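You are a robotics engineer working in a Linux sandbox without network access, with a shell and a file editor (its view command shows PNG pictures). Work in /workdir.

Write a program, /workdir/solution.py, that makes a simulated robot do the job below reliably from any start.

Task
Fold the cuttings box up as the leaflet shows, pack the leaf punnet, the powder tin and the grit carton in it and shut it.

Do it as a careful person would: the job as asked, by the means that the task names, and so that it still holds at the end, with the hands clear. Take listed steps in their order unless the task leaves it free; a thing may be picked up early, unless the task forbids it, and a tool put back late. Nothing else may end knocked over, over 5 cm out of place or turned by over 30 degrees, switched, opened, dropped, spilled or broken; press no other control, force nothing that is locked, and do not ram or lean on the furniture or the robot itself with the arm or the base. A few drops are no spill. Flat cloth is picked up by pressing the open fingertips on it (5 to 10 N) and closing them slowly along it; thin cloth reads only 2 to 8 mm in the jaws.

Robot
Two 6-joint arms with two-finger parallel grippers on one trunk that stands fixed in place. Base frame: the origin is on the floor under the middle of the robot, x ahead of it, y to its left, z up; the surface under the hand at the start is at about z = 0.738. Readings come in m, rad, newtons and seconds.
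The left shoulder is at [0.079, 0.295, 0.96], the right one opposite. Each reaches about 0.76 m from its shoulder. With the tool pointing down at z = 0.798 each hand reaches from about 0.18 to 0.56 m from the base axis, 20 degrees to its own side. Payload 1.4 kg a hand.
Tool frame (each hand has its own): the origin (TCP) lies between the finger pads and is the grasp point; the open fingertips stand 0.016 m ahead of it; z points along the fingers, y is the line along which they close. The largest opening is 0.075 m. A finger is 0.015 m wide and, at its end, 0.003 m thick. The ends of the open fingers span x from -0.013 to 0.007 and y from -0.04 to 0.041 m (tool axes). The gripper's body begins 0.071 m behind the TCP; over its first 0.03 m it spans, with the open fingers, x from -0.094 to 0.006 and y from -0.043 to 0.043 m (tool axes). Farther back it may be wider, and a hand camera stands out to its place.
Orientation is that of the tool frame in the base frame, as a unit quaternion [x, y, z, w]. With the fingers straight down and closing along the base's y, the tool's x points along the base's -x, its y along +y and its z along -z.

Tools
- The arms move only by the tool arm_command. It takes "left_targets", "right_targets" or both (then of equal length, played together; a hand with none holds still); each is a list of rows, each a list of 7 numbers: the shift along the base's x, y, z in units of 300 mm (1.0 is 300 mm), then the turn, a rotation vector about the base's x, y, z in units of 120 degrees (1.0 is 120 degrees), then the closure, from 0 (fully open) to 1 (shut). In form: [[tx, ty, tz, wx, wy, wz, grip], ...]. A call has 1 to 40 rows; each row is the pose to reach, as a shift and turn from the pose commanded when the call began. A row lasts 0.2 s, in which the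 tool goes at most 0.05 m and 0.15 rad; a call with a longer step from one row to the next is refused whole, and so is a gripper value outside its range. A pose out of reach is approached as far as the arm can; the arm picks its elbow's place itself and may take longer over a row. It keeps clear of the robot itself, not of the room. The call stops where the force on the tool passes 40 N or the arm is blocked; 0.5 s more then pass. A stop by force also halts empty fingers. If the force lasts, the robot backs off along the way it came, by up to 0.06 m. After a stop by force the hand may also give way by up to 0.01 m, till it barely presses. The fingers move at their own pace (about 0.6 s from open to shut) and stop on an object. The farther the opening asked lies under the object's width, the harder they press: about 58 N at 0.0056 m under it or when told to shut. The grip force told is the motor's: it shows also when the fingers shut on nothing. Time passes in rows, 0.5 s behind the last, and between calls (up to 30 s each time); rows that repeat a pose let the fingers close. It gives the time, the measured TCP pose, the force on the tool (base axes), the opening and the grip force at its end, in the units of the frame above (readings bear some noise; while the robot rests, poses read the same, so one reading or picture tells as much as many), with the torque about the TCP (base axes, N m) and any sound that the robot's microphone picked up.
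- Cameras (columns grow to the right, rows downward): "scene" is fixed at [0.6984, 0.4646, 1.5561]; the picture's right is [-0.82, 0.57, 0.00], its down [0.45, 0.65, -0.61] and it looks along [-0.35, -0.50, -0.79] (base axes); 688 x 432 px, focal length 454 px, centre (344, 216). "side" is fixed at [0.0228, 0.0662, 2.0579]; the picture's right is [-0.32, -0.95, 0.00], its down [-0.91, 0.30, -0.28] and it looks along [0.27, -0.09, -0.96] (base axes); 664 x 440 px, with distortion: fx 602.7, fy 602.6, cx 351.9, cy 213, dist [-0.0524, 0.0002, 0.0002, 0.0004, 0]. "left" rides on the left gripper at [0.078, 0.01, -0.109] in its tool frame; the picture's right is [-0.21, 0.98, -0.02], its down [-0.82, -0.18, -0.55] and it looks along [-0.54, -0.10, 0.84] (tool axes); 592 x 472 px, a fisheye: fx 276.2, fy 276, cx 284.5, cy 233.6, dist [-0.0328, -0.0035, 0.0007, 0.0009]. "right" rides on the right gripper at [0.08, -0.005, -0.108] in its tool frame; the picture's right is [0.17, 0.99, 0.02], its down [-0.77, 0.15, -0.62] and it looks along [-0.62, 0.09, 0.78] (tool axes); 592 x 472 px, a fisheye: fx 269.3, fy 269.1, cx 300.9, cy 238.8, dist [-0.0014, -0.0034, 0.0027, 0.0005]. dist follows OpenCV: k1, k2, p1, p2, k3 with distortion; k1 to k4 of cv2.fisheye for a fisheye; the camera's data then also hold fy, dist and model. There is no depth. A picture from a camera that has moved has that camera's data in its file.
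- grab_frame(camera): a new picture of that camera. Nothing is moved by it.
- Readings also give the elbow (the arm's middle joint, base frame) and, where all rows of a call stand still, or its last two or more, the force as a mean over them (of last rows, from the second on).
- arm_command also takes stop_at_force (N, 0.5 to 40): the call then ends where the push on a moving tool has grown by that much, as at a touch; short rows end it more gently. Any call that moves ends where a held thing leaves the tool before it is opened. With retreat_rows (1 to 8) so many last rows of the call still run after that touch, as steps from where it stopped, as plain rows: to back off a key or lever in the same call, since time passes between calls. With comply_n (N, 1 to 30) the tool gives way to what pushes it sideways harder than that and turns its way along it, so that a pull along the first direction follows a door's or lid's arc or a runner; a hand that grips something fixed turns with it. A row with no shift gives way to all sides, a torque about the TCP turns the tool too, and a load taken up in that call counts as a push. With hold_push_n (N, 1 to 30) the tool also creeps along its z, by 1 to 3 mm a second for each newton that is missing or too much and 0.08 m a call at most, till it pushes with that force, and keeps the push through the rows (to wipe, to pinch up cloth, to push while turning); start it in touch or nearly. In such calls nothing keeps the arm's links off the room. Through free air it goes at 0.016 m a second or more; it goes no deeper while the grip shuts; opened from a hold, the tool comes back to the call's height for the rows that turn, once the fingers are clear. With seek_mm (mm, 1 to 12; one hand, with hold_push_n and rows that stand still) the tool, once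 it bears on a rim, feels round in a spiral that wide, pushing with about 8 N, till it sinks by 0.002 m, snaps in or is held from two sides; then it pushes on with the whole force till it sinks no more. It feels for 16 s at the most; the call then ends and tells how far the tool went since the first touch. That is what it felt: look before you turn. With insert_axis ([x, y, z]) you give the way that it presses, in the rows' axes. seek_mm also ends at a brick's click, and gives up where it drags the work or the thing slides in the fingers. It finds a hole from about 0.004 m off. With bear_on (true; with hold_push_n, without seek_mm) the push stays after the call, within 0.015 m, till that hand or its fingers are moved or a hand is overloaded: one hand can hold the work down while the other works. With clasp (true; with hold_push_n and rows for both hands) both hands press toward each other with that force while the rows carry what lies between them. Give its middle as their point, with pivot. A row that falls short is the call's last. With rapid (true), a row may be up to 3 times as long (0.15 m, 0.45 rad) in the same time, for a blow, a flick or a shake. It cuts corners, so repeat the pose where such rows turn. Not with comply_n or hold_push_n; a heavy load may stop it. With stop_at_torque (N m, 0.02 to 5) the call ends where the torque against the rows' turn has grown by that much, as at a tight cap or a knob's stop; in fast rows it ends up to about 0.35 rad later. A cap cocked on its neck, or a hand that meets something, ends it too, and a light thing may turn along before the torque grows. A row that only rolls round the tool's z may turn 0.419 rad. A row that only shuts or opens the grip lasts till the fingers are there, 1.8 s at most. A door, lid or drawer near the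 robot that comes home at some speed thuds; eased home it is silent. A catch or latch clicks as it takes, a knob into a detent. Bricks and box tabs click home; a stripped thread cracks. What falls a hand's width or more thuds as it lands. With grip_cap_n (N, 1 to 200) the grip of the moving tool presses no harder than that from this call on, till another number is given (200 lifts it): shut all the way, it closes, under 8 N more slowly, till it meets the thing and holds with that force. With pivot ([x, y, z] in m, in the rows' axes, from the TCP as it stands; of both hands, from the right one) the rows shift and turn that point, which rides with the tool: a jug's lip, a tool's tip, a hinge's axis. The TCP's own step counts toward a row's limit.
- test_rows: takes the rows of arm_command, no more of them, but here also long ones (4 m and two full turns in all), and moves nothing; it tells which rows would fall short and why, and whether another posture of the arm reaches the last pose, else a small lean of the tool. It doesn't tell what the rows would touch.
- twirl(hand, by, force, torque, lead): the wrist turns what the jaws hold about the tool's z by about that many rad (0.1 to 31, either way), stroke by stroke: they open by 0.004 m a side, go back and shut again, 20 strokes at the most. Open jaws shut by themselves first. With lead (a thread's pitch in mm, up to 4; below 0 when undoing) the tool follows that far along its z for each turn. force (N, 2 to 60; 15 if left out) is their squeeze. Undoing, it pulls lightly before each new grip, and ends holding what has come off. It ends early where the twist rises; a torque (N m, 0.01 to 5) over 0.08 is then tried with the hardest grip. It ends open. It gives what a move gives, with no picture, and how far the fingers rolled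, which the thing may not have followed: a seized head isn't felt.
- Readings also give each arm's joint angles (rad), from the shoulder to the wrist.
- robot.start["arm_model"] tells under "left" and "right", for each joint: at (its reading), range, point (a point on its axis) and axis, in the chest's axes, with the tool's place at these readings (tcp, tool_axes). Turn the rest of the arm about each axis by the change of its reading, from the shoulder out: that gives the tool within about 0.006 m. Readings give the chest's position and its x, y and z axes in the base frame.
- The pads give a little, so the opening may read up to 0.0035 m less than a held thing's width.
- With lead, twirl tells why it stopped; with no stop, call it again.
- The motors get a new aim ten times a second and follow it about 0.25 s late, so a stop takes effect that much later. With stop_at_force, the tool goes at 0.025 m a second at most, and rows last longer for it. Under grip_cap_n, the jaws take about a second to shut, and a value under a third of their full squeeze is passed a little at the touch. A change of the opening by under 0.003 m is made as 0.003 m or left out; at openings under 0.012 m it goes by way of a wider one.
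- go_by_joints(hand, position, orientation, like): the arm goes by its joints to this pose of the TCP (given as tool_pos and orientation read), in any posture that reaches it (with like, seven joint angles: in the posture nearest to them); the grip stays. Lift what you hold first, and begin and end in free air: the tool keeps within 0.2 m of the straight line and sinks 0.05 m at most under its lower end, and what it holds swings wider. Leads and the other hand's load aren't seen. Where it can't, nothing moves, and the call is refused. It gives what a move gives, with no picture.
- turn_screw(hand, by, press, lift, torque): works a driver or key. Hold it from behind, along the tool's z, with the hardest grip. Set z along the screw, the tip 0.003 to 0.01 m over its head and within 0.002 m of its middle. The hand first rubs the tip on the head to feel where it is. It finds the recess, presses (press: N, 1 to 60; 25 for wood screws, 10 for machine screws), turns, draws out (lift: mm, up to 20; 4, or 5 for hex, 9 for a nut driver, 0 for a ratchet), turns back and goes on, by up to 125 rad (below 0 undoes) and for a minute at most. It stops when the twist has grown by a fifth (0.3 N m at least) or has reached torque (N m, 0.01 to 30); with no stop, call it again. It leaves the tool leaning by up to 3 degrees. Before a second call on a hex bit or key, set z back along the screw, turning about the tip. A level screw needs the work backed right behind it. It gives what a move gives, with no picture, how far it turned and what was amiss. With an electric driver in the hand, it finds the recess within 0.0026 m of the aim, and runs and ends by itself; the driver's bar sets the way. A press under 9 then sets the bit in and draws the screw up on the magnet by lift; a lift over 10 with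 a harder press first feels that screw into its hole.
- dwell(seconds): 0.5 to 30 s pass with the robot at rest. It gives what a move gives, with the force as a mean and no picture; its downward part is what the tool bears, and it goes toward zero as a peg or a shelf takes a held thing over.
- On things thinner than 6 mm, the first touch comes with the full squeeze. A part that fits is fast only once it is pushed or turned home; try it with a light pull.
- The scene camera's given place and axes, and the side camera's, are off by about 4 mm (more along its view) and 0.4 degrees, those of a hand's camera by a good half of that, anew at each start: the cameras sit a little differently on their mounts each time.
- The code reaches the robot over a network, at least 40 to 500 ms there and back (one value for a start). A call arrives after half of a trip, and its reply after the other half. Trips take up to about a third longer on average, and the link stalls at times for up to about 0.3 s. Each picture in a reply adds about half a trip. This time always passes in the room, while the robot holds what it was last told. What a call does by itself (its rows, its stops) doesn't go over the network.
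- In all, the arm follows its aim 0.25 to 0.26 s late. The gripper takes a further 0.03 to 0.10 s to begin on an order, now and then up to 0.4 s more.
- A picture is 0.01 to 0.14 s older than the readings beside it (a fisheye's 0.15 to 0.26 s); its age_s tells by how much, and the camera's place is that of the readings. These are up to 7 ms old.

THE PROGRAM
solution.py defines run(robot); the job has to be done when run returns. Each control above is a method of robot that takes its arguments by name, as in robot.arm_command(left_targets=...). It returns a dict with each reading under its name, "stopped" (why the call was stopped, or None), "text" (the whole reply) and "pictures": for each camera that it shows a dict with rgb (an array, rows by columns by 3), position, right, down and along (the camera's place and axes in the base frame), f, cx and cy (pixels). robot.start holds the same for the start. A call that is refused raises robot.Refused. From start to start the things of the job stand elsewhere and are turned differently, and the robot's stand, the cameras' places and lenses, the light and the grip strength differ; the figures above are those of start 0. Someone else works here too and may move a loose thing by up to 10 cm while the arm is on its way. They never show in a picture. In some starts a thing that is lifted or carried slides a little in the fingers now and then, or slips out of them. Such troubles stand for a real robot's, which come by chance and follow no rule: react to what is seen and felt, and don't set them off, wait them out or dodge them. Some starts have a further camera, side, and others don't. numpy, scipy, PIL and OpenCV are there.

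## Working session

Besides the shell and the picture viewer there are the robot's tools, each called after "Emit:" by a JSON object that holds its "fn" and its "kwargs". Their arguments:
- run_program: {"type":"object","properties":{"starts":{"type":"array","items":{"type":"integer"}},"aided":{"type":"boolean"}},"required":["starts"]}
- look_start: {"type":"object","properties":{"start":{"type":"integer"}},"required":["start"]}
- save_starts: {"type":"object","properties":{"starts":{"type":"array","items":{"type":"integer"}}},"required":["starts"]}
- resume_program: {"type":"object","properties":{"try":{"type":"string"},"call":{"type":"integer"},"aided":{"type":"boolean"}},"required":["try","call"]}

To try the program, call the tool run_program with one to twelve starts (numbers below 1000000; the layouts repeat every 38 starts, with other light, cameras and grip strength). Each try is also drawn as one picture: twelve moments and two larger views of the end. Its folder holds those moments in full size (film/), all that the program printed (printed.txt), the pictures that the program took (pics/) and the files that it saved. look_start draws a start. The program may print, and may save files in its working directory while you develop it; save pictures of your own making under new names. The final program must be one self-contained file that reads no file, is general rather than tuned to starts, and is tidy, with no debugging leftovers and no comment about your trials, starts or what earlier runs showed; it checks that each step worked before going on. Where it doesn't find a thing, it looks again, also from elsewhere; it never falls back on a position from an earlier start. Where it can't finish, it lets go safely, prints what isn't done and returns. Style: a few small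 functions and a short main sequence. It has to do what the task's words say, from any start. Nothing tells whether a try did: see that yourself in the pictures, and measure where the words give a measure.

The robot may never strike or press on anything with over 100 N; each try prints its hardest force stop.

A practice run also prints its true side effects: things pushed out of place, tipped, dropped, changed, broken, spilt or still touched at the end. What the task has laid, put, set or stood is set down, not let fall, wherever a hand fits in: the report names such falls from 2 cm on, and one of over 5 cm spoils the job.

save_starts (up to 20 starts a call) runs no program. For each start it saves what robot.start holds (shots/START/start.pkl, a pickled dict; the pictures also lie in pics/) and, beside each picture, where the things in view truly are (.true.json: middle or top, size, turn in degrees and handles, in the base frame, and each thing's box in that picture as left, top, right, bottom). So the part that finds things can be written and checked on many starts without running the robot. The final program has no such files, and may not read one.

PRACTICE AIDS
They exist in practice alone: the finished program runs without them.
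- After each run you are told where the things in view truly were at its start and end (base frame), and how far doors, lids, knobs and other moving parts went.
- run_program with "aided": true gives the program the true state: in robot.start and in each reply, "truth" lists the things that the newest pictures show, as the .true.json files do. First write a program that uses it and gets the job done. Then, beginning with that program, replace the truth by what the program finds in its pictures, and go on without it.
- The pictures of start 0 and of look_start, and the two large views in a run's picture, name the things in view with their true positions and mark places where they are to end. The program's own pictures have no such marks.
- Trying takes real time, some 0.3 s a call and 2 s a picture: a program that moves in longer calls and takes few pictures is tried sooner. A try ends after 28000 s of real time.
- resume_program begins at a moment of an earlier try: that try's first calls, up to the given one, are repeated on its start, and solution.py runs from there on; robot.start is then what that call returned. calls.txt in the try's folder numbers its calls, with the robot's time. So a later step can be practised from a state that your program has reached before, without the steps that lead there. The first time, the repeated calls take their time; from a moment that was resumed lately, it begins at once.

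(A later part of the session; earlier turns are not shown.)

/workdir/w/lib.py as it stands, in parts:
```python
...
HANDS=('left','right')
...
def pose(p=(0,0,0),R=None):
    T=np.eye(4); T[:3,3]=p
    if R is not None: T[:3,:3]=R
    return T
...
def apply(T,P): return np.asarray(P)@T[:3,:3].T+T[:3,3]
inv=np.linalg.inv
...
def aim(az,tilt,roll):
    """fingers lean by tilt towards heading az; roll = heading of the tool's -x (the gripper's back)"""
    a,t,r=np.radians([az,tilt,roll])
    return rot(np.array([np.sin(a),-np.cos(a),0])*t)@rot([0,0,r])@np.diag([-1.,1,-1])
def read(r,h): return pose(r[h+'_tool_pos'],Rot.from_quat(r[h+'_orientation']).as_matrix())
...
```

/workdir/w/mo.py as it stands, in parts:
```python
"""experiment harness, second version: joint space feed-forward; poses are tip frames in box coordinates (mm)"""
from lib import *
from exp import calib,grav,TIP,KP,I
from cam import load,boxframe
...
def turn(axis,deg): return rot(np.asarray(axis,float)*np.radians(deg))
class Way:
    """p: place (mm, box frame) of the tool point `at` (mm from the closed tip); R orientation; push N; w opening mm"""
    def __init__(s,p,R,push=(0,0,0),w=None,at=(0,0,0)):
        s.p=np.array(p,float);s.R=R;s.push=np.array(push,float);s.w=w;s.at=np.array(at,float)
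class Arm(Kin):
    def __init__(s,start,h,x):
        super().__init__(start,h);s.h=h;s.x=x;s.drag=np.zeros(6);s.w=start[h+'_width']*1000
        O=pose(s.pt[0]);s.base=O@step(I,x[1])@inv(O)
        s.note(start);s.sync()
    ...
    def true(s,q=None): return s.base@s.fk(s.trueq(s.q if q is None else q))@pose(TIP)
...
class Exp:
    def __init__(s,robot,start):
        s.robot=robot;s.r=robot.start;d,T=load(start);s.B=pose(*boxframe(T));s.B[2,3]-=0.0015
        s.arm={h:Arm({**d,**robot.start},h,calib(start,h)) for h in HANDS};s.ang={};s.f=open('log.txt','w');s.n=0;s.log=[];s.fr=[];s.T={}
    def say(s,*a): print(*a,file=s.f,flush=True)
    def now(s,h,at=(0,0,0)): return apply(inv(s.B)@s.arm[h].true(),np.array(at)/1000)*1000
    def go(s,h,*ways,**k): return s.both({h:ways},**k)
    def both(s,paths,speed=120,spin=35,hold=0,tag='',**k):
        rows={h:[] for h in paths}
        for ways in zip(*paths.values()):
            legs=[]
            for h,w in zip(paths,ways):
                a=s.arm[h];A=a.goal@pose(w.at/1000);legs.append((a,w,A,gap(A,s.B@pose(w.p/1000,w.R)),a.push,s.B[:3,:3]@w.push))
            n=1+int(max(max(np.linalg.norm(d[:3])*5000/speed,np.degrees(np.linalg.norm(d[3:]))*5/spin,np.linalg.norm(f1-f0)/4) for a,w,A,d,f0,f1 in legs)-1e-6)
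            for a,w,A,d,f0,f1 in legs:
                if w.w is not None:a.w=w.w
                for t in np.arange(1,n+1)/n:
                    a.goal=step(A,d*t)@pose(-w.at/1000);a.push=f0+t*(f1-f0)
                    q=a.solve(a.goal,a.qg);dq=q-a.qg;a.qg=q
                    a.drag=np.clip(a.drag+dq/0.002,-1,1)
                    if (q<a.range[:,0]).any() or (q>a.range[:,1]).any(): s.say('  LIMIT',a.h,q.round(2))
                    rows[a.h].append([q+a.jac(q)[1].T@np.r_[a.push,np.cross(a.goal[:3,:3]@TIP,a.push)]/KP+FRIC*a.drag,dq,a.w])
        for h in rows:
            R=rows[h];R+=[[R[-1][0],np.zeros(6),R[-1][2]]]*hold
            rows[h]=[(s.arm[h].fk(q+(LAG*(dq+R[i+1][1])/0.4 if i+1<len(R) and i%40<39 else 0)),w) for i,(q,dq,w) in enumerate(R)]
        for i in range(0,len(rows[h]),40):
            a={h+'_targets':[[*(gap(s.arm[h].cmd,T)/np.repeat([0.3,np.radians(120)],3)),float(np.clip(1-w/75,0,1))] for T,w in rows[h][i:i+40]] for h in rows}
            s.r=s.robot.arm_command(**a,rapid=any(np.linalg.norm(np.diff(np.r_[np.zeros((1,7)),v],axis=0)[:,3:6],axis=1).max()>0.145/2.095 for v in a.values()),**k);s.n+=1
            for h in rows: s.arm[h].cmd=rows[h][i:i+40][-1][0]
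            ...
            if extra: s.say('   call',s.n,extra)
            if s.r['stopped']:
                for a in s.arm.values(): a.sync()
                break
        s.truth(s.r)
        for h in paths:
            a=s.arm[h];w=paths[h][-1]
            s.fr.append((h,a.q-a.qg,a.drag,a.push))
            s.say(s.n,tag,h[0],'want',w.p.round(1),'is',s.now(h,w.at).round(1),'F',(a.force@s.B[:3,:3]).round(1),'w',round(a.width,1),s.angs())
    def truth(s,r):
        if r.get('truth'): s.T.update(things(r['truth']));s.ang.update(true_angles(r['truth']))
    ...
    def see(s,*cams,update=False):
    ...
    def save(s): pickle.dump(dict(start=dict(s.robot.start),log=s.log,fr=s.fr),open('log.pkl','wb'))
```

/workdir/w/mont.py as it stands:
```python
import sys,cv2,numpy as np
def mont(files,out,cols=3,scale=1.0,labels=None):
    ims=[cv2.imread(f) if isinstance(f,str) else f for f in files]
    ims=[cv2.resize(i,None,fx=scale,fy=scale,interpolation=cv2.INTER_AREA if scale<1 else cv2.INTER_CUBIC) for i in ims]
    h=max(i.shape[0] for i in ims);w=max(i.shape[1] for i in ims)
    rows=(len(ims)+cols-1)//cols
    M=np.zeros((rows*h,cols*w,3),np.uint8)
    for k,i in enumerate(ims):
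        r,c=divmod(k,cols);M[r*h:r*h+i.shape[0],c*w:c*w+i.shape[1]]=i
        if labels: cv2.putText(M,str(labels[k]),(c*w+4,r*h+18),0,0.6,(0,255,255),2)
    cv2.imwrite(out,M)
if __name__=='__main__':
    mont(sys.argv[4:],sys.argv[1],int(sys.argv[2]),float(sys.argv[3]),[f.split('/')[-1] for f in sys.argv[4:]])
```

Emit:
{"fn": "run_program", "kwargs": {"starts": [23], "aided": true}}

```text
start 23: the program ran to its end; ended at 137 s after 56 calls; force stops 0; side effects: flat box lid is still touched; picture: runs/023_start23/film.png
truly, at the start (base frame, m): cuttings box middle [0.337, 0.042, 0.733], turned -179.0 degrees; leaf punnet middle [0.285, 0.298, 0.742], turned -20.0 degrees; cuttings box inside top [0.337, 0.04, 0.735], turned -179.0 degrees; powder tin middle [0.382, 0.264, 0.743], turned 85.0 degrees; grit carton middle [0.371, -0.407, 0.742], turned 44.0 degrees; cuttings box inner wall middle [0.334, 0.194, 0.733], turned to -0.0 degrees (shut 90.0, open 0.0); cuttings box wall top middle [0.335, 0.166, 0.733], turned to -0.0 degrees (shut 90.0, open 0.0); cuttings box front wall middle [0.335, 0.137, 0.733], turned to -0.0 degrees (shut 90.0, open 0.0); cuttings box right back ear middle [0.231, -0.054, 0.733], turned to 0.0 degrees (shut 90.0, open 0.0); cuttings box left front ear middle [0.442, 0.139, 0.733], turned to -0.0 degrees (shut 90.0, open 0.0); cuttings box right lid wing middle [0.244, -0.147, 0.733], turned to 0.0 degrees (shut 90.0, open 0.0); cuttings box right front ear middle [0.228, 0.135, 0.733], turned to -0.0 degrees (shut 90.0, open 0.0); cuttings box back wall middle [0.338, -0.053, 0.733], turned to -0.0 degrees (shut 90.0, open 0.0); cuttings box lid middle [0.34, -0.142, 0.733], turned to 0.0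 degrees (shut 90.0, open 0.0); cuttings box right side middle [0.23, 0.04, 0.733], turned to -0.0 degrees (shut 90.0, open 0.0); cuttings box left side middle [0.444, 0.044, 0.733], turned to -0.0 degrees (shut 90.0, open 0.0)
truly, at the end (base frame, m): cuttings box middle [0.337, 0.042, 0.733], turned -179.0 degrees; leaf punnet middle [0.285, 0.298, 0.742], turned -20.0 degrees; cuttings box inside top [0.337, 0.04, 0.735], turned -179.0 degrees; powder tin middle [0.382, 0.264, 0.743], turned 85.0 degrees; grit carton middle [0.371, -0.407, 0.742], turned 44.0 degrees; cuttings box back wall middle [0.339, -0.053, 0.733], turned to -0.0 degrees (shut 90.0, open 0.0); cuttings box lid flap middle [0.341, -0.206, 0.754], turned to 91.8 degrees (shut 90.0, open 0.0); cuttings box lid middle [0.34, -0.142, 0.733], turned to 0.1 degrees (shut 90.0, open 0.0); cuttings box right back ear middle [0.232, -0.054, 0.733], turned to -0.0 degrees (shut 90.0, open 0.0); cuttings box right lid wing middle [0.244, -0.147, 0.733], turned to 0.2 degrees (shut 90.0, open 0.0); cuttings box left back ear middle [0.445, -0.051, 0.733], turned to -0.0 degrees (shut 90.0, open 0.0); cuttings box left lid wing middle [0.436, -0.144, 0.733], turned to 0.2 degrees (shut 90.0, open 0.0); cuttings box right side middle [0.23, 0.04, 0.733], turned to -0.0 degrees (shut 90.0, open 0.0); cuttings box left side middle [0.444, 0.044, 0.733], turned to -0.0 degrees (shut 90.0, open 0.0); cuttings box front wall middle [0.335, 0.137, 0.733], turned to 0.0 degrees (shut 90.0, open 0.0); cuttings box right front ear middle [0.228, 0.135, 0.733], turned to 0.0 degrees (shut 90.0, open 0.0)
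truly, parts that move: cuttings box inner wall turns from 90 (shut) to 0 (open) degrees: -0 at the start, -0 to -0 on the way, -0 at the end; cuttings box wall top turns from 90 (shut) to 0 (open) degrees: -0 at the start, -0 to -0 on the way, -0 at the end; cuttings box front wall turns from 90 (shut) to 0 (open) degrees: -0 at the start, -0 to -0 on the way, 0 at the end; cuttings box right back ear turns from 90 (shut) to 0 (open) degrees: 0 at the start, 0 to 0 on the way, -0 at the end; cuttings box left front ear turns from 90 (shut) to 0 (open) degrees: -0 at the start, -0 to -0 on the way, -0 at the end; cuttings box right lid wing turns from 90 (shut) to 0 (open) degrees: 0 at the start, 0 to 0.2 on the way, 0.2 at the end; cuttings box right front ear turns from 90 (shut) to 0 (open) degrees: -0 at the start, -0 to -0 on the way, 0 at the end; cuttings box back wall turns from 90 (shut) to 0 (open) degrees: -0 at the start, -0.1 to -0 on the way, -0 at the end
```

```bash
cd /workdir && sed -n 3,14p runs/023_start23/log.txt; grep -E "RES|call|LIM" runs/023_start23/log.txt | cut -c1-220
```

```text
3  l want [  0. 130.   3.] is [ 10.  121.2 -10.2] F [ 3.9 -3.5 29. ] w 0.0 
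4    box [0. 0. 1.] -179.0 0 
5  r want [  0. 301.   8.] is [  2.5 300.8   5.9] F [0.  0.  1.2] w 59.8 
6  r want [  0. 291.   0.] is [  1.4 287.5   0.5] F [-1.2  7.9  8.1] w 60.5 
7  r want [  0.  291.    3.8] is [  1.2 286.4   4.1] F [ 0.8 10.2 -1.2] w 60.9 flap=4
8  r want [  0.  290.6   7.5] is [  0.9 285.9   8.7] F [ 0.7  9.3 -2. ] w 60.9 flap=10
9  r want [  0.  289.9  11.2] is [  0.8 284.9  12.9] F [ 2.  10.1 -0.8] w 60.9 flap=14
10  r want [  0.  288.9  14.8] is [ -5.6 241.2  21.6] F [ 4.1  1.3 -0.2] w 59.8 
11  r want [  0. 306.  20.] is [ -0.8 306.3  19.8] F [3.4 0.2 2.3] w 59.8 
RES (20, 10, 1) [3.9, 9.5, 13.8, 0.1] [ -5.6 241.2  21.6] [-4.1 -1.4 -0.2] rest 0.1
12  r want [  0. 301.   8.] is [  3.  300.    4.5] F [-0.8  1.2  1. ] w 59.8 
13  r want [  0. 291.   0.] is [  2.4 287.5   0.3] F [-0.8  8.1 10.2] w 60.2 
RES (20, 10, 1) [3.9, 9.5, 13.8, 0.1] [ -5.6 241.2  21.6] [-4.1 -1.4 -0.2] rest 0.1
RES (20, 10, 0) [4.9, 11.7, 15.4, 2.4] [  2.2 240.8  29.6] [-1.4  0.6  1.1] rest 2.4
RES (25, 10, 0) [6.0, 12.2, 3.0] [  2.5 265.5  19.7] [ 0.  -1.2 -1.7] rest 3.0
RES (25, 10, 1) [7.7, 13.2, 19.4, 28.9, 35.5, 39.4, 66.6] [  1.3 260.9  29.3] [-3.9 -5.4  1.5] rest 35.2
RES 30 46.8 0.4 [ 1.4 -1.1 -1.8] -> 35.2 35.2
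RES 45 58.0 0.2 [ 0.6 -1.8 -2.6] -> 35.2 35.2
RES 60 71.8 0.4 [-0.5 -2.2 -1.8] -> 37.0 37.0
RES 90 88.3 0.5 [-1.2 -4.5  0.3] -> 44.8 44.8
RES 120 118.5 0.1 [-0.6 -2.8  1.9] -> 61.7 61.7
RES 150 150.4 0.1 [-0.5 -0.4  3.3] -> 79.8 79.5
RES 170 172.0 0.1 [-0.8 -0.8  4.3] -> 92.5 91.8
```

```bash
cd /workdir
python - <<'E'
import re
s=open('/workdir/w/mo.py').read()
s=s.replace("def __init__(s,robot,start):\n        s.robot=robot;","def __init__(s,robot,start=None):\n        if start is None: start=int(os.getcwd().split('start')[-1].split('_')[0])\n        s.robot=robot;").replace("from lib import *","from lib import *\nimport os")
open('/workdir/w/mo.py','w').write(s)
E
cat > solution.py <<'E'
import sys;sys.path.insert(0,'/workdir/w')
from mo import *
def run(robot):
    b=Exp(robot);s=1 if b.B[0,0]<0 else -1;F,B=HANDS[::s];ro=90+90*s
    b.go(B,Way((0,300,120),aim(0,0,ro),w=40))
    R=aim(90+20*s,45,ro+20*s)
    b.go(F,Way((0,130,30),R,w=0));b.go(F,Way((0,130,3),R,-Z),Way((0,130,3),R,-26*Z+5*Y),speed=50)
    e=np.array([0,291,0.]);d=-Y;at=(0,-20*s,0)
    W=lambda p,t,push=(0,0,0):Way(p,aim(-90,t,ro),push,at=at)
    b.see(B)
    H=np.array([0,248,1.5])
    def lift(a,t,f):
        Q=turn(X,a);return W(H+Q@(e-H),t,Q@np.array([0,-f,min(a*.25,3.5)]))
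    for t0,f,co in((20,14,1),(25,14,1),(25,14,1)):
        b.go(B,W(e-10*d+30*Z,t0),W(e-10*d+8*Z,t0))
        b.go(B,W(e-6*d,t0,-3*Z),W(e,t0,5*d-3*Z),W(e,t0,f*d-3*Z),speed=40);A=[]
        for a in(10,20,25,30,35):
            b.go(B,*[lift(x,t0-co*min(x,20),f) for x in(a-5,a)],speed=30);A.append(b.ang['flap'])
            if A[-1]<a/3:break
        p=b.now(B,at).round(1);fo=b.arm[B].force
        b.go(B,W(e-15*d+20*Z,t0),speed=50)
        b.say('RES',(t0,f,co),A,p,fo,'rest',b.ang['flap'])
        if b.ang['flap']>4:break
    b.see(B)
    b.go(B,W(e-10*d+5*Z,50),W(e-6*d,50,-2*Z),W(e+10*d,50,5*d-2*Z),speed=40)
    def arc(a,f=4,side=1):
        t=np.radians(a);return W(H+30*(-d*np.cos(t)+Z*np.sin(t))-2*side*(d*np.sin(t)+Z*np.cos(t)),np.clip(90-a,0,55),side*f*(d*np.sin(t)+Z*np.cos(t)))
    a0=15
    for a1,T in((90,0),(90,0),(90,0),(90,10),(90,30),(90,30),(120,0),(120,30),(178,0),(178,30)):
        b.go(B,*[arc(a) for a in np.linspace(a0,a1,6)],speed=50,hold=2);A=dict(b.ang);f=b.arm[B].force
        if T:b.truth(robot.dwell(seconds=T))
        A2=b.ang['flap']
        a0=max(15,a1-95)
        b.go(B,*[arc(a,0) for a in np.linspace(a1,a0,6)],speed=50);A1=dict(b.ang)
        b.truth(robot.dwell(seconds=10))
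        b.say('RES',a1,T,A['flap'],A2,f,'->',A1['flap'],b.ang['flap'])
    for i in range(3):
        b.truth(robot.dwell(seconds=30));b.say('RES',b.ang['flap'])
    b.save()
E
```

```text
(no output)
```

Emit:
{"fn": "run_program", "kwargs": {"starts": [23,8], "aided": true}}

```text
start 23: the program ran to its end; ended at 436 s after 56 calls; force stops 0; side effects: flat box lid is still touched; picture: runs/024_start23/film.png
truly, at the start (base frame, m): cuttings box middle [0.337, 0.042, 0.733], turned -179.0 degrees; leaf punnet middle [0.285, 0.298, 0.742], turned -20.0 degrees; cuttings box inside top [0.337, 0.04, 0.735], turned -179.0 degrees; powder tin middle [0.382, 0.264, 0.743], turned 85.0 degrees; grit carton middle [0.371, -0.407, 0.742], turned 44.0 degrees; cuttings box inner wall middle [0.334, 0.194, 0.733], turned to -0.0 degrees (shut 90.0, open 0.0); cuttings box wall top middle [0.335, 0.166, 0.733], turned to -0.0 degrees (shut 90.0, open 0.0); cuttings box front wall middle [0.335, 0.137, 0.733], turned to -0.0 degrees (shut 90.0, open 0.0); cuttings box right back ear middle [0.231, -0.054, 0.733], turned to 0.0 degrees (shut 90.0, open 0.0); cuttings box left front ear middle [0.442, 0.139, 0.733], turned to -0.0 degrees (shut 90.0, open 0.0); cuttings box right lid wing middle [0.244, -0.147, 0.733], turned to 0.0 degrees (shut 90.0, open 0.0); cuttings box right front ear middle [0.228, 0.135, 0.733], turned to -0.0 degrees (shut 90.0, open 0.0); cuttings box back wall middle [0.338, -0.053, 0.733], turned to -0.0 degrees (shut 90.0, open 0.0); cuttings box lid middle [0.34, -0.142, 0.733], turned to 0.0 degrees (shut 90.0, open 0.0); cuttings box right side middle [0.23, 0.04, 0.733], turned to -0.0 degrees (shut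 90.0, open 0.0); cuttings box left side middle [0.444, 0.044, 0.733], turned to -0.0 degrees (shut 90.0, open 0.0)
truly, at the end (base frame, m): cuttings box middle [0.337, 0.041, 0.733], turned -179.0 degrees; leaf punnet middle [0.285, 0.298, 0.742], turned -20.0 degrees; cuttings box inside top [0.337, 0.039, 0.735], turned -179.0 degrees; powder tin middle [0.382, 0.264, 0.743], turned 85.0 degrees; grit carton middle [0.371, -0.407, 0.742], turned 44.0 degrees; cuttings box back wall middle [0.339, -0.054, 0.733], turned to -0.0 degrees (shut 90.0, open 0.0); cuttings box lid flap middle [0.341, -0.202, 0.754], turned to 103.6 degrees (shut 90.0, open 0.0); cuttings box lid middle [0.34, -0.144, 0.733], turned to 0.0 degrees (shut 90.0, open 0.0); cuttings box right back ear middle [0.232, -0.055, 0.733], turned to -0.0 degrees (shut 90.0, open 0.0); cuttings box left back ear middle [0.446, -0.052, 0.733], turned to -0.0 degrees (shut 90.0, open 0.0); cuttings box right lid wing middle [0.244, -0.148, 0.733], turned to 0.2 degrees (shut 90.0, open 0.0); cuttings box left lid wing middle [0.436, -0.145, 0.733], turned to 0.2 degrees (shut 90.0, open 0.0); cuttings box right side middle [0.23, 0.039, 0.733], turned to -0.0 degrees (shut 90.0, open 0.0); cuttings box left side middle [0.444, 0.042, 0.733], turned to -0.0 degrees (shut 90.0, open 0.0); cuttings box front wall middle [0.336, 0.135, 0.733], turned to 0.0 degrees (shut 90.0, open 0.0); cuttings box right front ear middle [0.229, 0.134, 0.733], turned to 0.0 degrees (shut 90.0, open 0.0)
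truly, parts that move: cuttings box inner wall turns from 90 (shut) to 0 (open) degrees: -0 at the start, -0 to -0 on the way, -0 at the end; cuttings box wall top turns from 90 (shut) to 0 (open) degrees: -0 at the start, -0 to -0 on the way, -0 at the end; cuttings box front wall turns from 90 (shut) to 0 (open) degrees: -0 at the start, -0 to -0 on the way, 0 at the end; cuttings box right back ear turns from 90 (shut) to 0 (open) degrees: 0 at the start, 0 to 0 on the way, -0 at the end; cuttings box left front ear turns from 90 (shut) to 0 (open) degrees: -0 at the start, -0 to -0 on the way, -0 at the end; cuttings box right lid wing turns from 90 (shut) to 0 (open) degrees: 0 at the start, 0 to 0.2 on the way, 0.2 at the end; cuttings box right front ear turns from 90 (shut) to 0 (open) degrees: -0 at the start, -0 to -0 on the way, 0 at the end; cuttings box back wall turns from 90 (shut) to 0 (open) degrees: -0 at the start, -0.1 to -0 on the way, -0 at the end

start 8: the program ran to its end; ended at 426 s after 52 calls; force stops 0; side effects: flat box lid is still touched; picture: runs/024_start8/film.png
truly, at the start (base frame, m): cuttings box middle [0.362, 0.004, 0.738], turned 9.0 degrees; leaf punnet middle [0.302, 0.389, 0.747], turned -18.0 degrees; cuttings box inside top [0.362, 0.005, 0.739], turned 9.0 degrees; powder tin middle [0.399, -0.397, 0.747], turned -16.0 degrees; grit carton middle [0.509, 0.319, 0.746], turned 33.0 degrees; cuttings box left front ear middle [0.271, -0.107, 0.738], turned to -0.0 degrees (shut 90.0, open 0.0); cuttings box left side middle [0.256, -0.013, 0.738], turned to -0.0 degrees (shut 90.0, open 0.0); cuttings box front wall middle [0.377, -0.09, 0.738], turned to -0.0 degrees (shut 90.0,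 open 0.0); cuttings box lid middle [0.333, 0.186, 0.738], turned to 0.0 degrees (shut 90.0, open 0.0); cuttings box wall top middle [0.381, -0.118, 0.738], turned to -0.0 degrees (shut 90.0, open 0.0); cuttings box left lid wing middle [0.238, 0.174, 0.738], turned to 0.0 degrees (shut 90.0, open 0.0); cuttings box back wall middle [0.347, 0.097, 0.738], turned to -0.0 degrees (shut 90.0, open 0.0); cuttings box left back ear middle [0.241, 0.08, 0.738], turned to 0.0 degrees (shut 90.0, open 0.0); cuttings box inner wall middle [0.386, -0.146, 0.738], turned to -0.0 degrees (shut 90.0, open 0.0); cuttings box lid flap middle [0.32, 0.27, 0.738], turned to 0.0 degrees (shut 90.0, open 0.0); cuttings box right lid wing middle [0.427, 0.204, 0.738], turned to 0.0 degrees (shut 90.0, open 0.0)
truly, at the end (base frame, m): cuttings box middle [0.362, 0.004, 0.738], turned 9.0 degrees; leaf punnet middle [0.302, 0.389, 0.747], turned -18.0 degrees; cuttings box inside top [0.362, 0.006, 0.739], turned 9.0 degrees; powder tin middle [0.399, -0.397, 0.747], turned -16.0 degrees; grit carton middle [0.509, 0.319, 0.746], turned 33.0 degrees; cuttings box back wall middle [0.347, 0.098, 0.738], turned to -0.0 degrees (shut 90.0, open 0.0); cuttings box lid flap middle [0.324, 0.245, 0.758], turned to 103.6 degrees (shut 90.0, open 0.0); cuttings box lid middle [0.333, 0.186, 0.738], turned to 0.0 degrees (shut 90.0, open 0.0); cuttings box left back ear middle [0.241, 0.081, 0.738], turned to -0.0 degrees (shut 90.0, open 0.0); cuttings box right back ear middle [0.453, 0.114, 0.738], turned to -0.0 degrees (shut 90.0, open 0.0); cuttings box left lid wing middle [0.237, 0.174, 0.738], turned to 0.2 degrees (shut 90.0, open 0.0); cuttings box right lid wing middle [0.427,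 0.205, 0.738], turned to 0.2 degrees (shut 90.0, open 0.0); cuttings box left side middle [0.256, -0.012, 0.738], turned to -0.0 degrees (shut 90.0, open 0.0); cuttings box right side middle [0.468, 0.021, 0.738], turned to -0.0 degrees (shut 90.0, open 0.0); cuttings box front wall middle [0.377, -0.089, 0.738], turned to 0.0 degrees (shut 90.0, open 0.0); cuttings box left front ear middle [0.271, -0.106, 0.738], turned to 0.0 degrees (shut 90.0, open 0.0)
truly, parts that move: cuttings box left front ear turns from 90 (shut) to 0 (open) degrees: -0 at the start, -0 to -0 on the way, 0 at the end; cuttings box left side turns from 90 (shut) to 0 (open) degrees: -0 at the start, -0 to -0 on the way, -0 at the end; cuttings box front wall turns from 90 (shut) to 0 (open) degrees: -0 at the start, -0 to -0 on the way, 0 at the end; cuttings box lid turns from 90 (shut) to 0 (open) degrees: 0 at the start, 0 to 1 on the way, 0 at the end; cuttings box wall top turns from 90 (shut) to 0 (open) degrees: -0 at the start, -0 to -0 on the way, -0 at the end; cuttings box left lid wing turns from 90 (shut) to 0 (open) degrees: 0 at the start, 0 to 0.2 on the way, 0.2 at the end; cuttings box back wall turns from 90 (shut) to 0 (open) degrees: -0 at the start, -0.1 to -0 on the way, -0 at the end; cuttings box left back ear turns from 90 (shut) to 0 (open) degrees: 0 at the start, 0 to 0 on the way, -0 at the end
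```

```bash
cd /workdir && grep -hE "RES|call|LIM|box" runs/024_start*/log.txt | cut -c1-220
```

```text
4    box [0. 0. 1.] -179.0 0 
RES (20, 14, 1) [9.9, 0.1] [-13.6 226.5  17.5] [-1.3  0.2  1.3] rest 0.1
RES (25, 14, 1) [6.3, 15.3, 21.3, 4.7] [ -3.9 230.6  22.7] [-3.2 -1.1 -0.5] rest 4.7
17    box [0. 0. 1.] -179.0 0 flap=5
RES 90 0 90.6 90.6 [-0.7 -4.4 -0.5] -> 45.6 45.6
RES 90 0 93.0 93.0 [-1.7 -3.9  1.4] -> 48.9 48.9
RES 90 0 93.4 93.4 [-1.8 -3.9  0. ] -> 50.9 50.9
RES 90 10 95.9 95.9 [-0.4 -3.4  0. ] -> 55.9 55.9
RES 90 30 96.5 96.5 [-0.8 -3.2 -0.3] -> 56.3 56.3
RES 90 30 97.3 97.3 [-0.8 -3.1  1. ] -> 56.8 56.8
RES 120 0 124.8 124.8 [-0.8 -2.8  3. ] -> 64.8 64.8
RES 120 30 127.8 127.9 [-1.8 -3.4  1.7] -> 75.9 75.9
RES 178 0 172.0 172.0 [0.8 0.1 6.4] -> 92.8 92.0
RES 178 30 172.0 172.0 [-1.2 -0.8  6.9] -> 103.9 103.7
RES 103.7
RES 103.6
RES 103.6
4    box [0. 0. 1.] 9.0 0 
RES (20, 14, 1) [10.0, 16.3, 22.3, 25.7, 7.1] [ 16.9 225.3  26.1] [0.8 0.4 1.5] rest 7.1
13    box [0. 0. 1.] 9.0 0 flap=7
RES 90 0 89.9 89.9 [-5.2  5.9 -0.2] -> 45.1 45.1
RES 90 0 92.1 92.1 [-1.1  4.1  0.5] -> 48.3 48.3
RES 90 0 92.8 92.8 [-2.3  2.5 -0.3] -> 50.4 50.4
RES 90 10 92.9 92.9 [-1.3  2.9  0.3] -> 54.0 54.0
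RES 90 30 96.0 96.0 [-2.5  2.6 -0.2] -> 56.0 56.0
RES 90 30 96.6 96.6 [-2.3  2.6  0.5] -> 56.4 56.4
RES 120 0 121.2 121.2 [-2.9  3.3  2.1] -> 63.3 63.3
RES 120 30 126.2 126.3 [-3.1  3.6  2.5] -> 74.9 74.9
RES 178 0 172.0 172.0 [-0.5  0.4  6.3] -> 92.4 91.8
RES 178 30 172.0 172.0 [-0.5  0.1  5.9] -> 103.8 103.7
RES 103.7
RES 103.6
RES 103.6
```

```bash
cd /workdir
cd w && cat top.py && python top.py
```

```text
from cam import *
from mont import mont
ims=[];S=[0,1,2,5,9,15,21,23,26,29,30,32,33,36,37]
for s in S:
    d,T=load(s);z=T['cuttings box']['centre'][2]
    x,y=np.mgrid[0.95:0.0:-0.0033,0.65:-0.65:-0.0033]
    best=None
    for c in('scene','side'):
        cam=d['pictures'][c];uv=project(cam,np.stack([x,y,0*x+z],-1)).astype(np.float32)
        im=cv2.remap(np.ascontiguousarray(cam['rgb'][...,::-1]),uv[...,0],uv[...,1],cv2.INTER_LINEAR)
        sat=im.max(2).astype(int)-im.min(2)
        if best is None: best,bs=im,sat
        else: best=np.where(((bs<18)&(sat>bs))[...,None],im,best)
    best=np.ascontiguousarray(best)
    for gx in np.arange(0.1,0.9,0.1):
        for gy in np.arange(-0.6,0.61,0.1): cv2.circle(best,(int((0.65-gy)/.0033),int((0.95-gx)/.0033)),2 if abs(gy)<.01 else 1,(255,255,0) if abs(gx-.3)>.01 else (0,0,255),-1)
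    ims.append(best)
mont(ims,'a.png',5,1,S)
```

View /workdir/w/a.png

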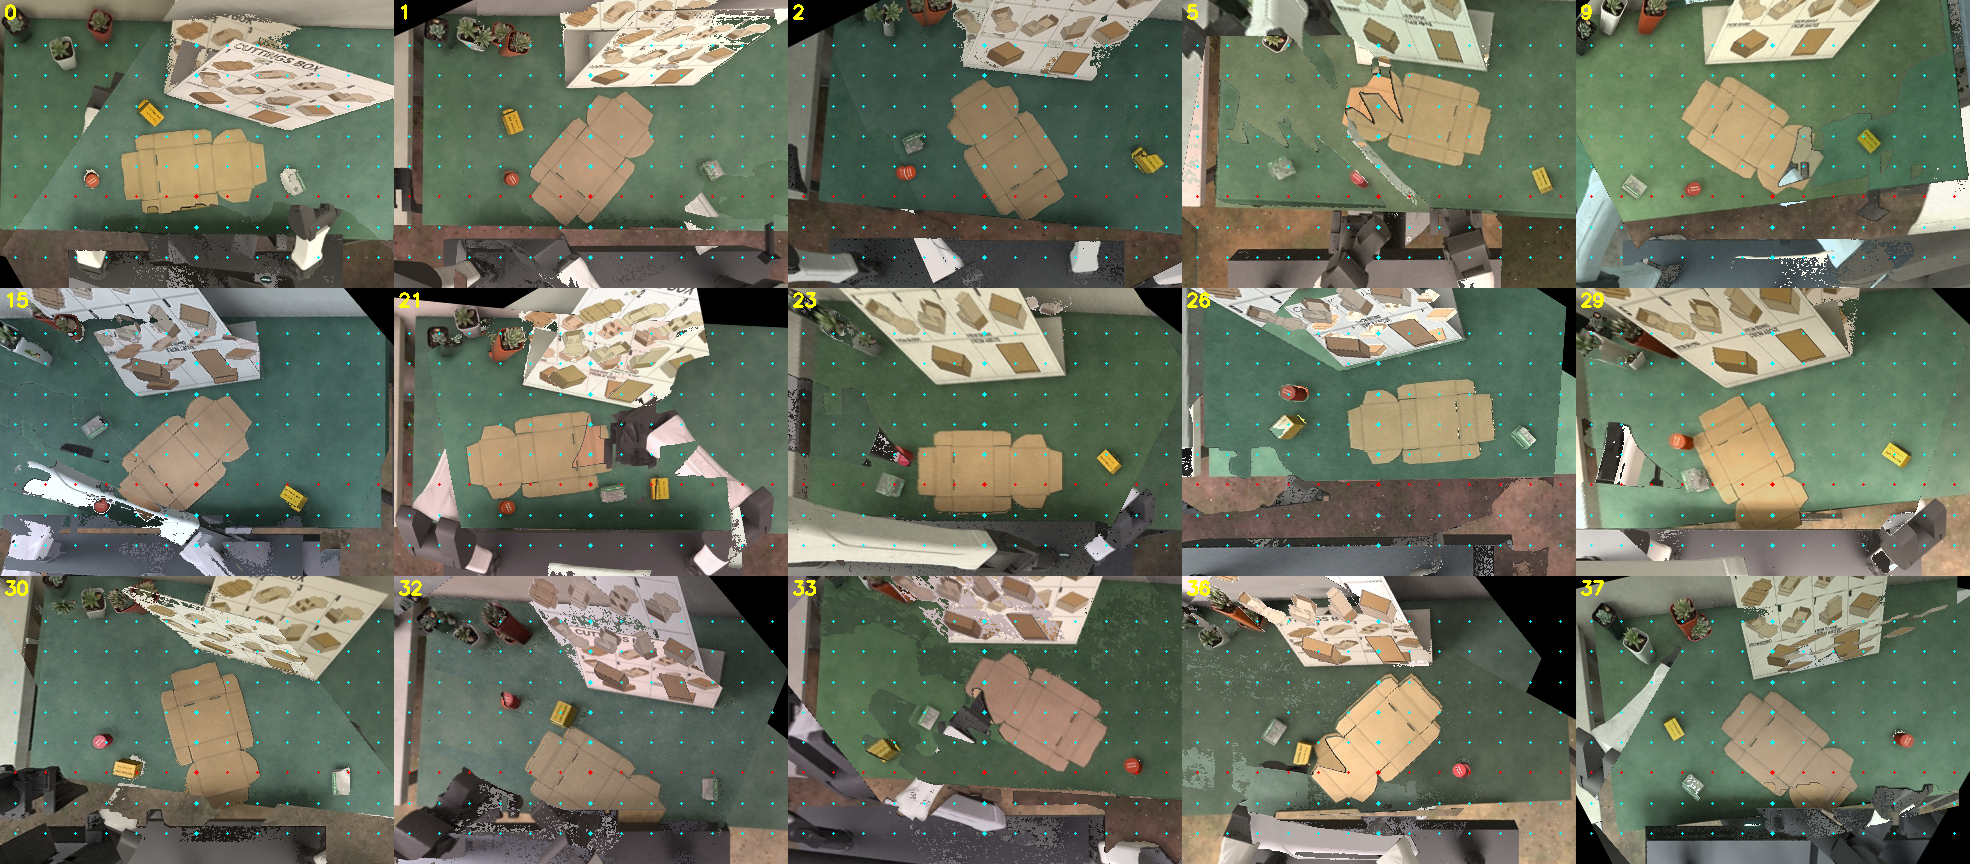

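```bash
cd /workdir && head -8 runs/024_start23/calls.txt | cut -c1-150; python - <<'E'
s=open('/workdir/w/mo.py').read()
s=s.replace("s.fr=[];s.T={}","""s.fr=[];s.T={}
        s.s=1 if s.B[0,0]<0 else -1;s.F,s.K=HANDS[::s.s];s.M=np.diag([s.s,1,1.]);s.N=np.diag([1.,s.s,1])
    def mark(s,name):
        pickle.dump((s.arm,s.B,s.ang,s.T,s.n),open(name+'.state','wb'));s.say('MARK',name,s.n)
    def load(s,path): s.arm,s.B,s.ang,s.T,s.n=pickle.load(open('/workdir/runs/'+path+'.state','rb'))
    def wait(s,t): s.truth(s.robot.dwell(seconds=t));s.n+=1""")
s=s.replace("return apply(inv(s.B)@s.arm[h].true(),np.array(at)/1000)*1000","return apply(inv(s.B)@s.arm[h].true(),s.N@np.array(at)/1000)@s.M*1000")
s=s.replace("                a=s.arm[h];A=a.goal@pose(w.at/1000)","                w=Way(s.M@w.p,s.M@w.R@s.N,s.M@w.push,w.w,s.N@w.at,w.t)\n                a=s.arm[h];A=a.goal@pose(w.at/1000)")
s=s.replace("at=(0,0,0)):\n        s.p=","at=(0,0,0),t=0):\n        s.t=t;s.p=").replace("np.linalg.norm(f1-f0)/4)","np.linalg.norm(f1-f0)/4,w.t*5)")
s=s.replace("(a.force@s.B[:3,:3]).round(1)","(a.force@s.B[:3,:3]@s.M).round(1)")
s=s.replace("if (q<a.range[:,0]).any() or (q>a.range[:,1]).any(): s.say(","if t==1 and ((q<a.range[:,0]).any() or (q>a.range[:,1]).any()): s.say(")
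open('/workdir/w/mo.py','w').write(s)
E
cat > w/job.py <<'E'
from mo import *
def hold(b,h,x,y,R,force=24,lean=(0,0,0)):
    b.go(h,Way((x,y,75),R,w=0),Way((x,y,20),R));b.go(h,Way((x,y,3),R,-Z),Way((x,y,3),R,-force*Z+lean),speed=50,tag='hold')
def rise(b,h,z=80):
    a=b.arm[h];T=inv(b.B)@a.goal;p=b.M@T[:3,3]*1000;R=b.M@T[:3,:3]@b.N
    b.go(h,Way(p,R),Way((*p[:2],max(z,p[2])),R))
def park(b,h):
    rise(b,h)
    b.go(h,Way((0,-210,130),aim(0,0,150)) if h==b.F else Way((0,310,130),aim(0,0,210)),speed=200)
def pry(b,h,H,u,L,R0,w=44,t=8,f=12,top=24):
    a=np.cross(u,Z);at=(3*np.sign(-R0[2,0]),w/2*np.sign(R0[:,1]@u),0);R=turn(a,-t)@R0;e=H+L*u-1.5*Z
    W=lambda p,push=(0,0,0),t=0:Way(p,R,push,w,at,t)
    def up(g,f,t=0): Q=turn(a,g);return W(H+Q@(e-H),Q@(-f*u+min(g,15)*.1*Z),t)
    b.go(h,W(e+10*u+70*Z),W(e+10*u+10*Z))
    b.go(h,W(e+7*u,-3*Z),W(e,-5*u-3*Z),W(e,-f*u-3*Z),speed=40,tag='edge')
    b.go(h,*[up(g,f) for g in np.linspace(0,top,5)],up(top,f,2),speed=30,tag='pry')
    b.go(h,up(top/2,f/2),W(e+6*u+3*Z),speed=30,tag='rest')
def swing(b,h,H,u,L,R0,w=44,t=8,top=152,T=5):
    a=np.cross(u,Z);at=(3*np.sign(-R0[2,0]),w/2*np.sign(R0[:,1]@u),0);R=turn(a,-t)@R0;e=H+L*u-1.5*Z
    W=lambda p,push=(0,0,0),t=0:Way(p,R,push,w,at,t)
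    def up(g,f): Q=turn(a,g);return W(H+Q@(e-H)-6*Z,Q@(-f*u+Z))
    def on(g,t=0,f=2): Q=turn(a,g);return W(H+Q@((L-13)*u-1.5*Z),Q@Z*f,t)
    b.go(h,W(e+5*u,-2*Z),W(e,-4*u-2*Z),up(15,6),up(25,6),up(35,4),up(45,3),on(60),speed=30,tag='under')
    b.go(h,*[on(g) for g in np.linspace(70,top,6)],on(top,T),speed=50,tag='over')
    b.go(h,on(125,f=0),on(100,f=0),W(H+(L+20)*Z),speed=50,tag='free')
def ear(b,h,sx,sy,R,w=38,d=36,T=4):
    H=np.array([81.5*sx,66*sy,33]);at=(0,-w/2*np.sign(R[0,1])*sx,0)
    W=lambda x,y,z=0,t=0:Way(H+(x*sx,y*sy,z),R,w=w,at=at,t=t)
    b.go(h,W(20,32,40),W(20,32))
    b.go(h,W(0,32),W(-18,27),W(-30,10),W(-34,-10),W(-35,-d),W(-35,-d,t=T),speed=50,tag='ear')
    b.go(h,W(-34,-5),W(-32,10),W(-32,10,40),speed=60,tag='free')
def sides(b):
    F,K=b.F,b.K
    park(b,F);b.see(F)
    for sx in(-1,1):
        hold(b,K,-30*sx,50,aim(-90,35,210),lean=4*sx*X)
        A=(F,np.array([81.5*sx,-35,1.5]),sx*X,51,aim(90,20,90))
        pry(b,*A);swing(b,*A);rise(b,K,20);b.see('scene',F,update=True)
def ears(b):
    F,K=b.F,b.K
    hold(b,K,0,50,aim(-90,35,230),20)
    for sx in(1,-1): ear(b,F,sx,-1,aim(90,15,90))
    park(b,K);b.see('scene',F,K,update=True)
    hold(b,F,0,-110,aim(90,30,140))
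    for sx in(1,-1): ear(b,K,sx,1,aim(-90,15,270))
    park(b,F);park(b,K);b.see('scene',F,K,update=True)
E
cat > solution.py <<'E'
import sys;sys.path.insert(0,'/workdir/w')
from job import *
def run(robot):
    b=Exp(robot)
    try:
        sides(b);b.mark('sides');ears(b);b.mark('ears')
    finally: b.save()
E
```

```text
1 2.7 s arm_command
2 6.7 s arm_command
3 9.5 s arm_command
4 9.9 s grab_frame
5 11.9 s arm_command
6 14.1 s arm_command
7 15.4 s arm_command
8 16.6 s arm_command
```

Emit:
{"fn": "run_program", "kwargs": {"starts": [23], "aided": true}}

```text
start 23: the program ran to its end; ended at 145 s after 55 calls; force stops 0; side effects: none; picture: runs/025_start23/film.png
truly, at the start (base frame, m): cuttings box middle [0.337, 0.042, 0.733], turned -179.0 degrees; leaf punnet middle [0.285, 0.298, 0.742], turned -20.0 degrees; cuttings box inside top [0.337, 0.04, 0.735], turned -179.0 degrees; powder tin middle [0.382, 0.264, 0.743], turned 85.0 degrees; grit carton middle [0.371, -0.407, 0.742], turned 44.0 degrees; cuttings box inner wall middle [0.334, 0.194, 0.733], turned to -0.0 degrees (shut 90.0, open 0.0); cuttings box wall top middle [0.335, 0.166, 0.733], turned to -0.0 degrees (shut 90.0, open 0.0); cuttings box front wall middle [0.335, 0.137, 0.733], turned to -0.0 degrees (shut 90.0, open 0.0); cuttings box right back ear middle [0.231, -0.054, 0.733], turned to 0.0 degrees (shut 90.0, open 0.0); cuttings box left front ear middle [0.442, 0.139, 0.733], turned to -0.0 degrees (shut 90.0, open 0.0); cuttings box right lid wing middle [0.244, -0.147, 0.733], turned to 0.0 degrees (shut 90.0, open 0.0); cuttings box right front ear middle [0.228, 0.135, 0.733], turned to -0.0 degrees (shut 90.0, open 0.0); cuttings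 box back wall middle [0.338, -0.053, 0.733], turned to -0.0 degrees (shut 90.0, open 0.0); cuttings box lid middle [0.34, -0.142, 0.733], turned to 0.0 degrees (shut 90.0, open 0.0); cuttings box right side middle [0.23, 0.04, 0.733], turned to -0.0 degrees (shut 90.0, open 0.0); cuttings box left side middle [0.444, 0.044, 0.733], turned to -0.0 degrees (shut 90.0, open 0.0)
truly, at the end (base frame, m): cuttings box middle [0.321, 0.051, 0.733], turned -169.0 degrees; leaf punnet middle [0.285, 0.298, 0.742], turned -20.0 degrees; cuttings box inside top [0.322, 0.049, 0.735], turned -169.0 degrees; powder tin middle [0.382, 0.264, 0.743], turned 85.0 degrees; grit carton middle [0.371, -0.407, 0.742], turned 44.0 degrees; cuttings box lid flap middle [0.373, -0.213, 0.733], turned to 0.0 degrees (shut 90.0, open 0.0); cuttings box lid middle [0.357, -0.13, 0.733], turned to -0.0 degrees (shut 90.0, open 0.0); cuttings box right lid wing middle [0.263, -0.151, 0.733], turned to 0.0 degrees (shut 90.0, open 0.0); cuttings box left lid wing middle [0.452, -0.114, 0.733], turned to 0.0 degrees (shut 90.0, open 0.0); cuttings box inner wall middle [0.292, 0.2, 0.733], turned to -0.0 degrees (shut 90.0, open 0.0); cuttings box wall top middle [0.298, 0.172, 0.733], turned to -0.0 degrees (shut 90.0, open 0.0); cuttings box front wall middle [0.303, 0.144, 0.733], turned to 0.1 degrees (shut 90.0, open 0.0); cuttings box back wall middle [0.34, -0.042, 0.733], turned to 0.0 degrees (shut 90.0, open 0.0); cuttings box right front ear middle [0.198, 0.123, 0.733], turned to 0.1 degrees (shut 90.0, open 0.0); cuttings box left front ear middle [0.408, 0.165, 0.733], turned to 0.3 degrees (shut 90.0, open 0.0); cuttings box right back ear middle [0.235, -0.062, 0.733], turned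 to 0.1 degrees (shut 90.0, open 0.0)
truly, parts that move: cuttings box inner wall turns from 90 (shut) to 0 (open) degrees: -0 at the start, -0 to -0 on the way, -0 at the end; cuttings box wall top turns from 90 (shut) to 0 (open) degrees: -0 at the start, -0 to -0 on the way, -0 at the end; cuttings box front wall turns from 90 (shut) to 0 (open) degrees: -0 at the start, -0 to 0.1 on the way, 0.1 at the end; cuttings box right back ear turns from 90 (shut) to 0 (open) degrees: 0 at the start, 0 to 0.1 on the way, 0.1 at the end; cuttings box left front ear turns from 90 (shut) to 0 (open) degrees: -0 at the start, -0 to 0.3 on the way, 0.3 at the end; cuttings box right lid wing turns from 90 (shut) to 0 (open) degrees: 0 at the start, 0 to 0 on the way, 0 at the end; cuttings box right front ear turns from 90 (shut) to 0 (open) degrees: -0 at the start, -0 to 0.1 on the way, 0.1 at the end; cuttings box back wall turns from 90 (shut) to 0 (open) degrees: -0 at the start, -0 to 0.1 on the way, 0 at the end
```

```bash
cd /workdir && grep -vE "^[0-9]+  [lr] want" runs/025_start23/log.txt | cut -c1-220
```

```text
3    box [0. 0. 1.] -179.0 0 
5 hold r want [30. 50.  3.] is [30.3 56.8  1.2] F [ 3.9  1.4 27.7] w 0.0 
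7 edge l want [-132.5  -35.     0. ] is [-124.5  -34.3   -0. ] F [-6.1 -2.9  3.3] w 44.8 
8 pry l want [-128.7  -35.    20.9] is [-27.8 -55.3   8.7] F [ 0.8 -0.7  0.5] w 44.1 
9 rest l want [-138.5  -35.     3. ] is [-133.5  -35.     2.4] F [ 6.8 -3.3  1.5] w 44.1 
10 under l want [-101.8  -35.    33.7] is [-87.1 -36.3  33.1] F [-4.2  2.6 -1.3] w 44.1 
11 over l want [-48.7 -35.   20.7] is [-38.1 -39.5  14.8] F [-0.6 -0.2  0.1] w 44.1 
12 free l want [-81.5 -35.   72.5] is [-82.1 -33.8  73.6] F [ 3.3 -2.4 -0.7] w 44.1 
15    box [15. -8.  1.] -169.0 0 
17 hold r want [-30.  50.   3.] is [-20.3  54.4  -1. ] F [-3.8  0.  25.4] w 0.0 
   call 18 ["left hand out of reach, approached as far as the arm can: row 9 (row 9: the arm would meet the robot's body; short by 0.018 m and 0.035 rad)"]
   call 19 ["left hand out of reach, approached as far as the arm can: row 1 (row 1: the arm would meet the robot's body; short by 0.006 m and 0.0 rad)"]
19 edge l want [132.5 -35.    0. ] is [122.7 -30.7  70.2] F [-0.6  1.3  0.4] w 44.1 
20 pry l want [128.7 -35.   20.9] is [121.2 -33.   91.4] F [ 0.3 -0.5 -1.1] w 44.1 
   call 21 ["left hand out of reach, approached as far as the arm can: row 2 (row 2: the arm would meet the robot's body; short by 0.016 m and 0.052 rad)"]
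21 rest l want [138.5 -35.    3. ] is [132.2 -31.3  84. ] F [ 1.5 -3.2  0.7] w 44.1 
   call 22 ["left hand out of reach, approached as far as the arm can: row 1 (row 1: the arm would meet the robot's body; short by 0.006 m and 0.017 rad)"]
22 under l want [101.8 -35.   33.7] is [132.8 -31.8  83.5] F [-0.7  0.2 -0.1] w 44.1 
23 over l want [ 48.7 -35.   20.7] is [ 86.7 -40.6  63.9] F [ 0.7 -0.1  0.2] w 44.1 
24 free l want [ 81.5 -35.   72.5] is [123.1 -37.3 120. ] F [-0.7 -0.7 -3.1] w 44.1 
27    box [ 1. -1.  1.] -169.0 0 
MARK sides 27
29 hold r want [ 0. 50.  3.] is [ 4.5 53.4  2.3] F [-0.2  0.7 23. ] w 0.0 
   call 30 ["left hand out of reach, approached as far as the arm can: row 2 (row 2: the arm would meet the robot's body; short by 0.02 m and 0.035 rad)"]
31 ear l want [ 46.5 -30.   33. ] is [ 47.6  12.  118.1] F [ 0.2 -1.4 -0. ] w 38.1 
32 free l want [ 49.5 -76.   73. ] is [ 50.  -32.6 159.8] F [ 3.3 -3.9 -2.2] w 38.1 
34 ear l want [-46.5 -30.   33. ] is [-44.9   5.4 119.6] F [ 0.5 -2.9  1. ] w 38.1 
35 free l want [-49.5 -76.   73. ] is [-50.  -31.1 160.6] F [-0.3 -1.4 -2.5] w 38.1 
40    box [0. 0. 1.] -169.0 0 
42 hold l want [   0. -110.    3.] is [  32.5 -117.    56.7] F [ 4.3 -2.8  1.3] w 0.0 
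44 ear r want [46.5 30.  33. ] is [46.7 30.9 32.3] F [1.1 1.3 0.4] w 38.1 
45 free r want [49.5 76.  73. ] is [47.9 76.  74.8] F [-3.2 -3.9 -1.8] w 38.1 
47 ear r want [-46.5  30.   33. ] is [-46.1  29.7  32.6] F [1.3 1.  0.3] w 38.1 
48 free r want [-49.5  76.   73. ] is [-49.9  76.7  74.7] F [ 2.1  0.1 -3.6] w 38.1 
55    box [0. 0. 1.] -169.0 0 
MARK ears 55
```

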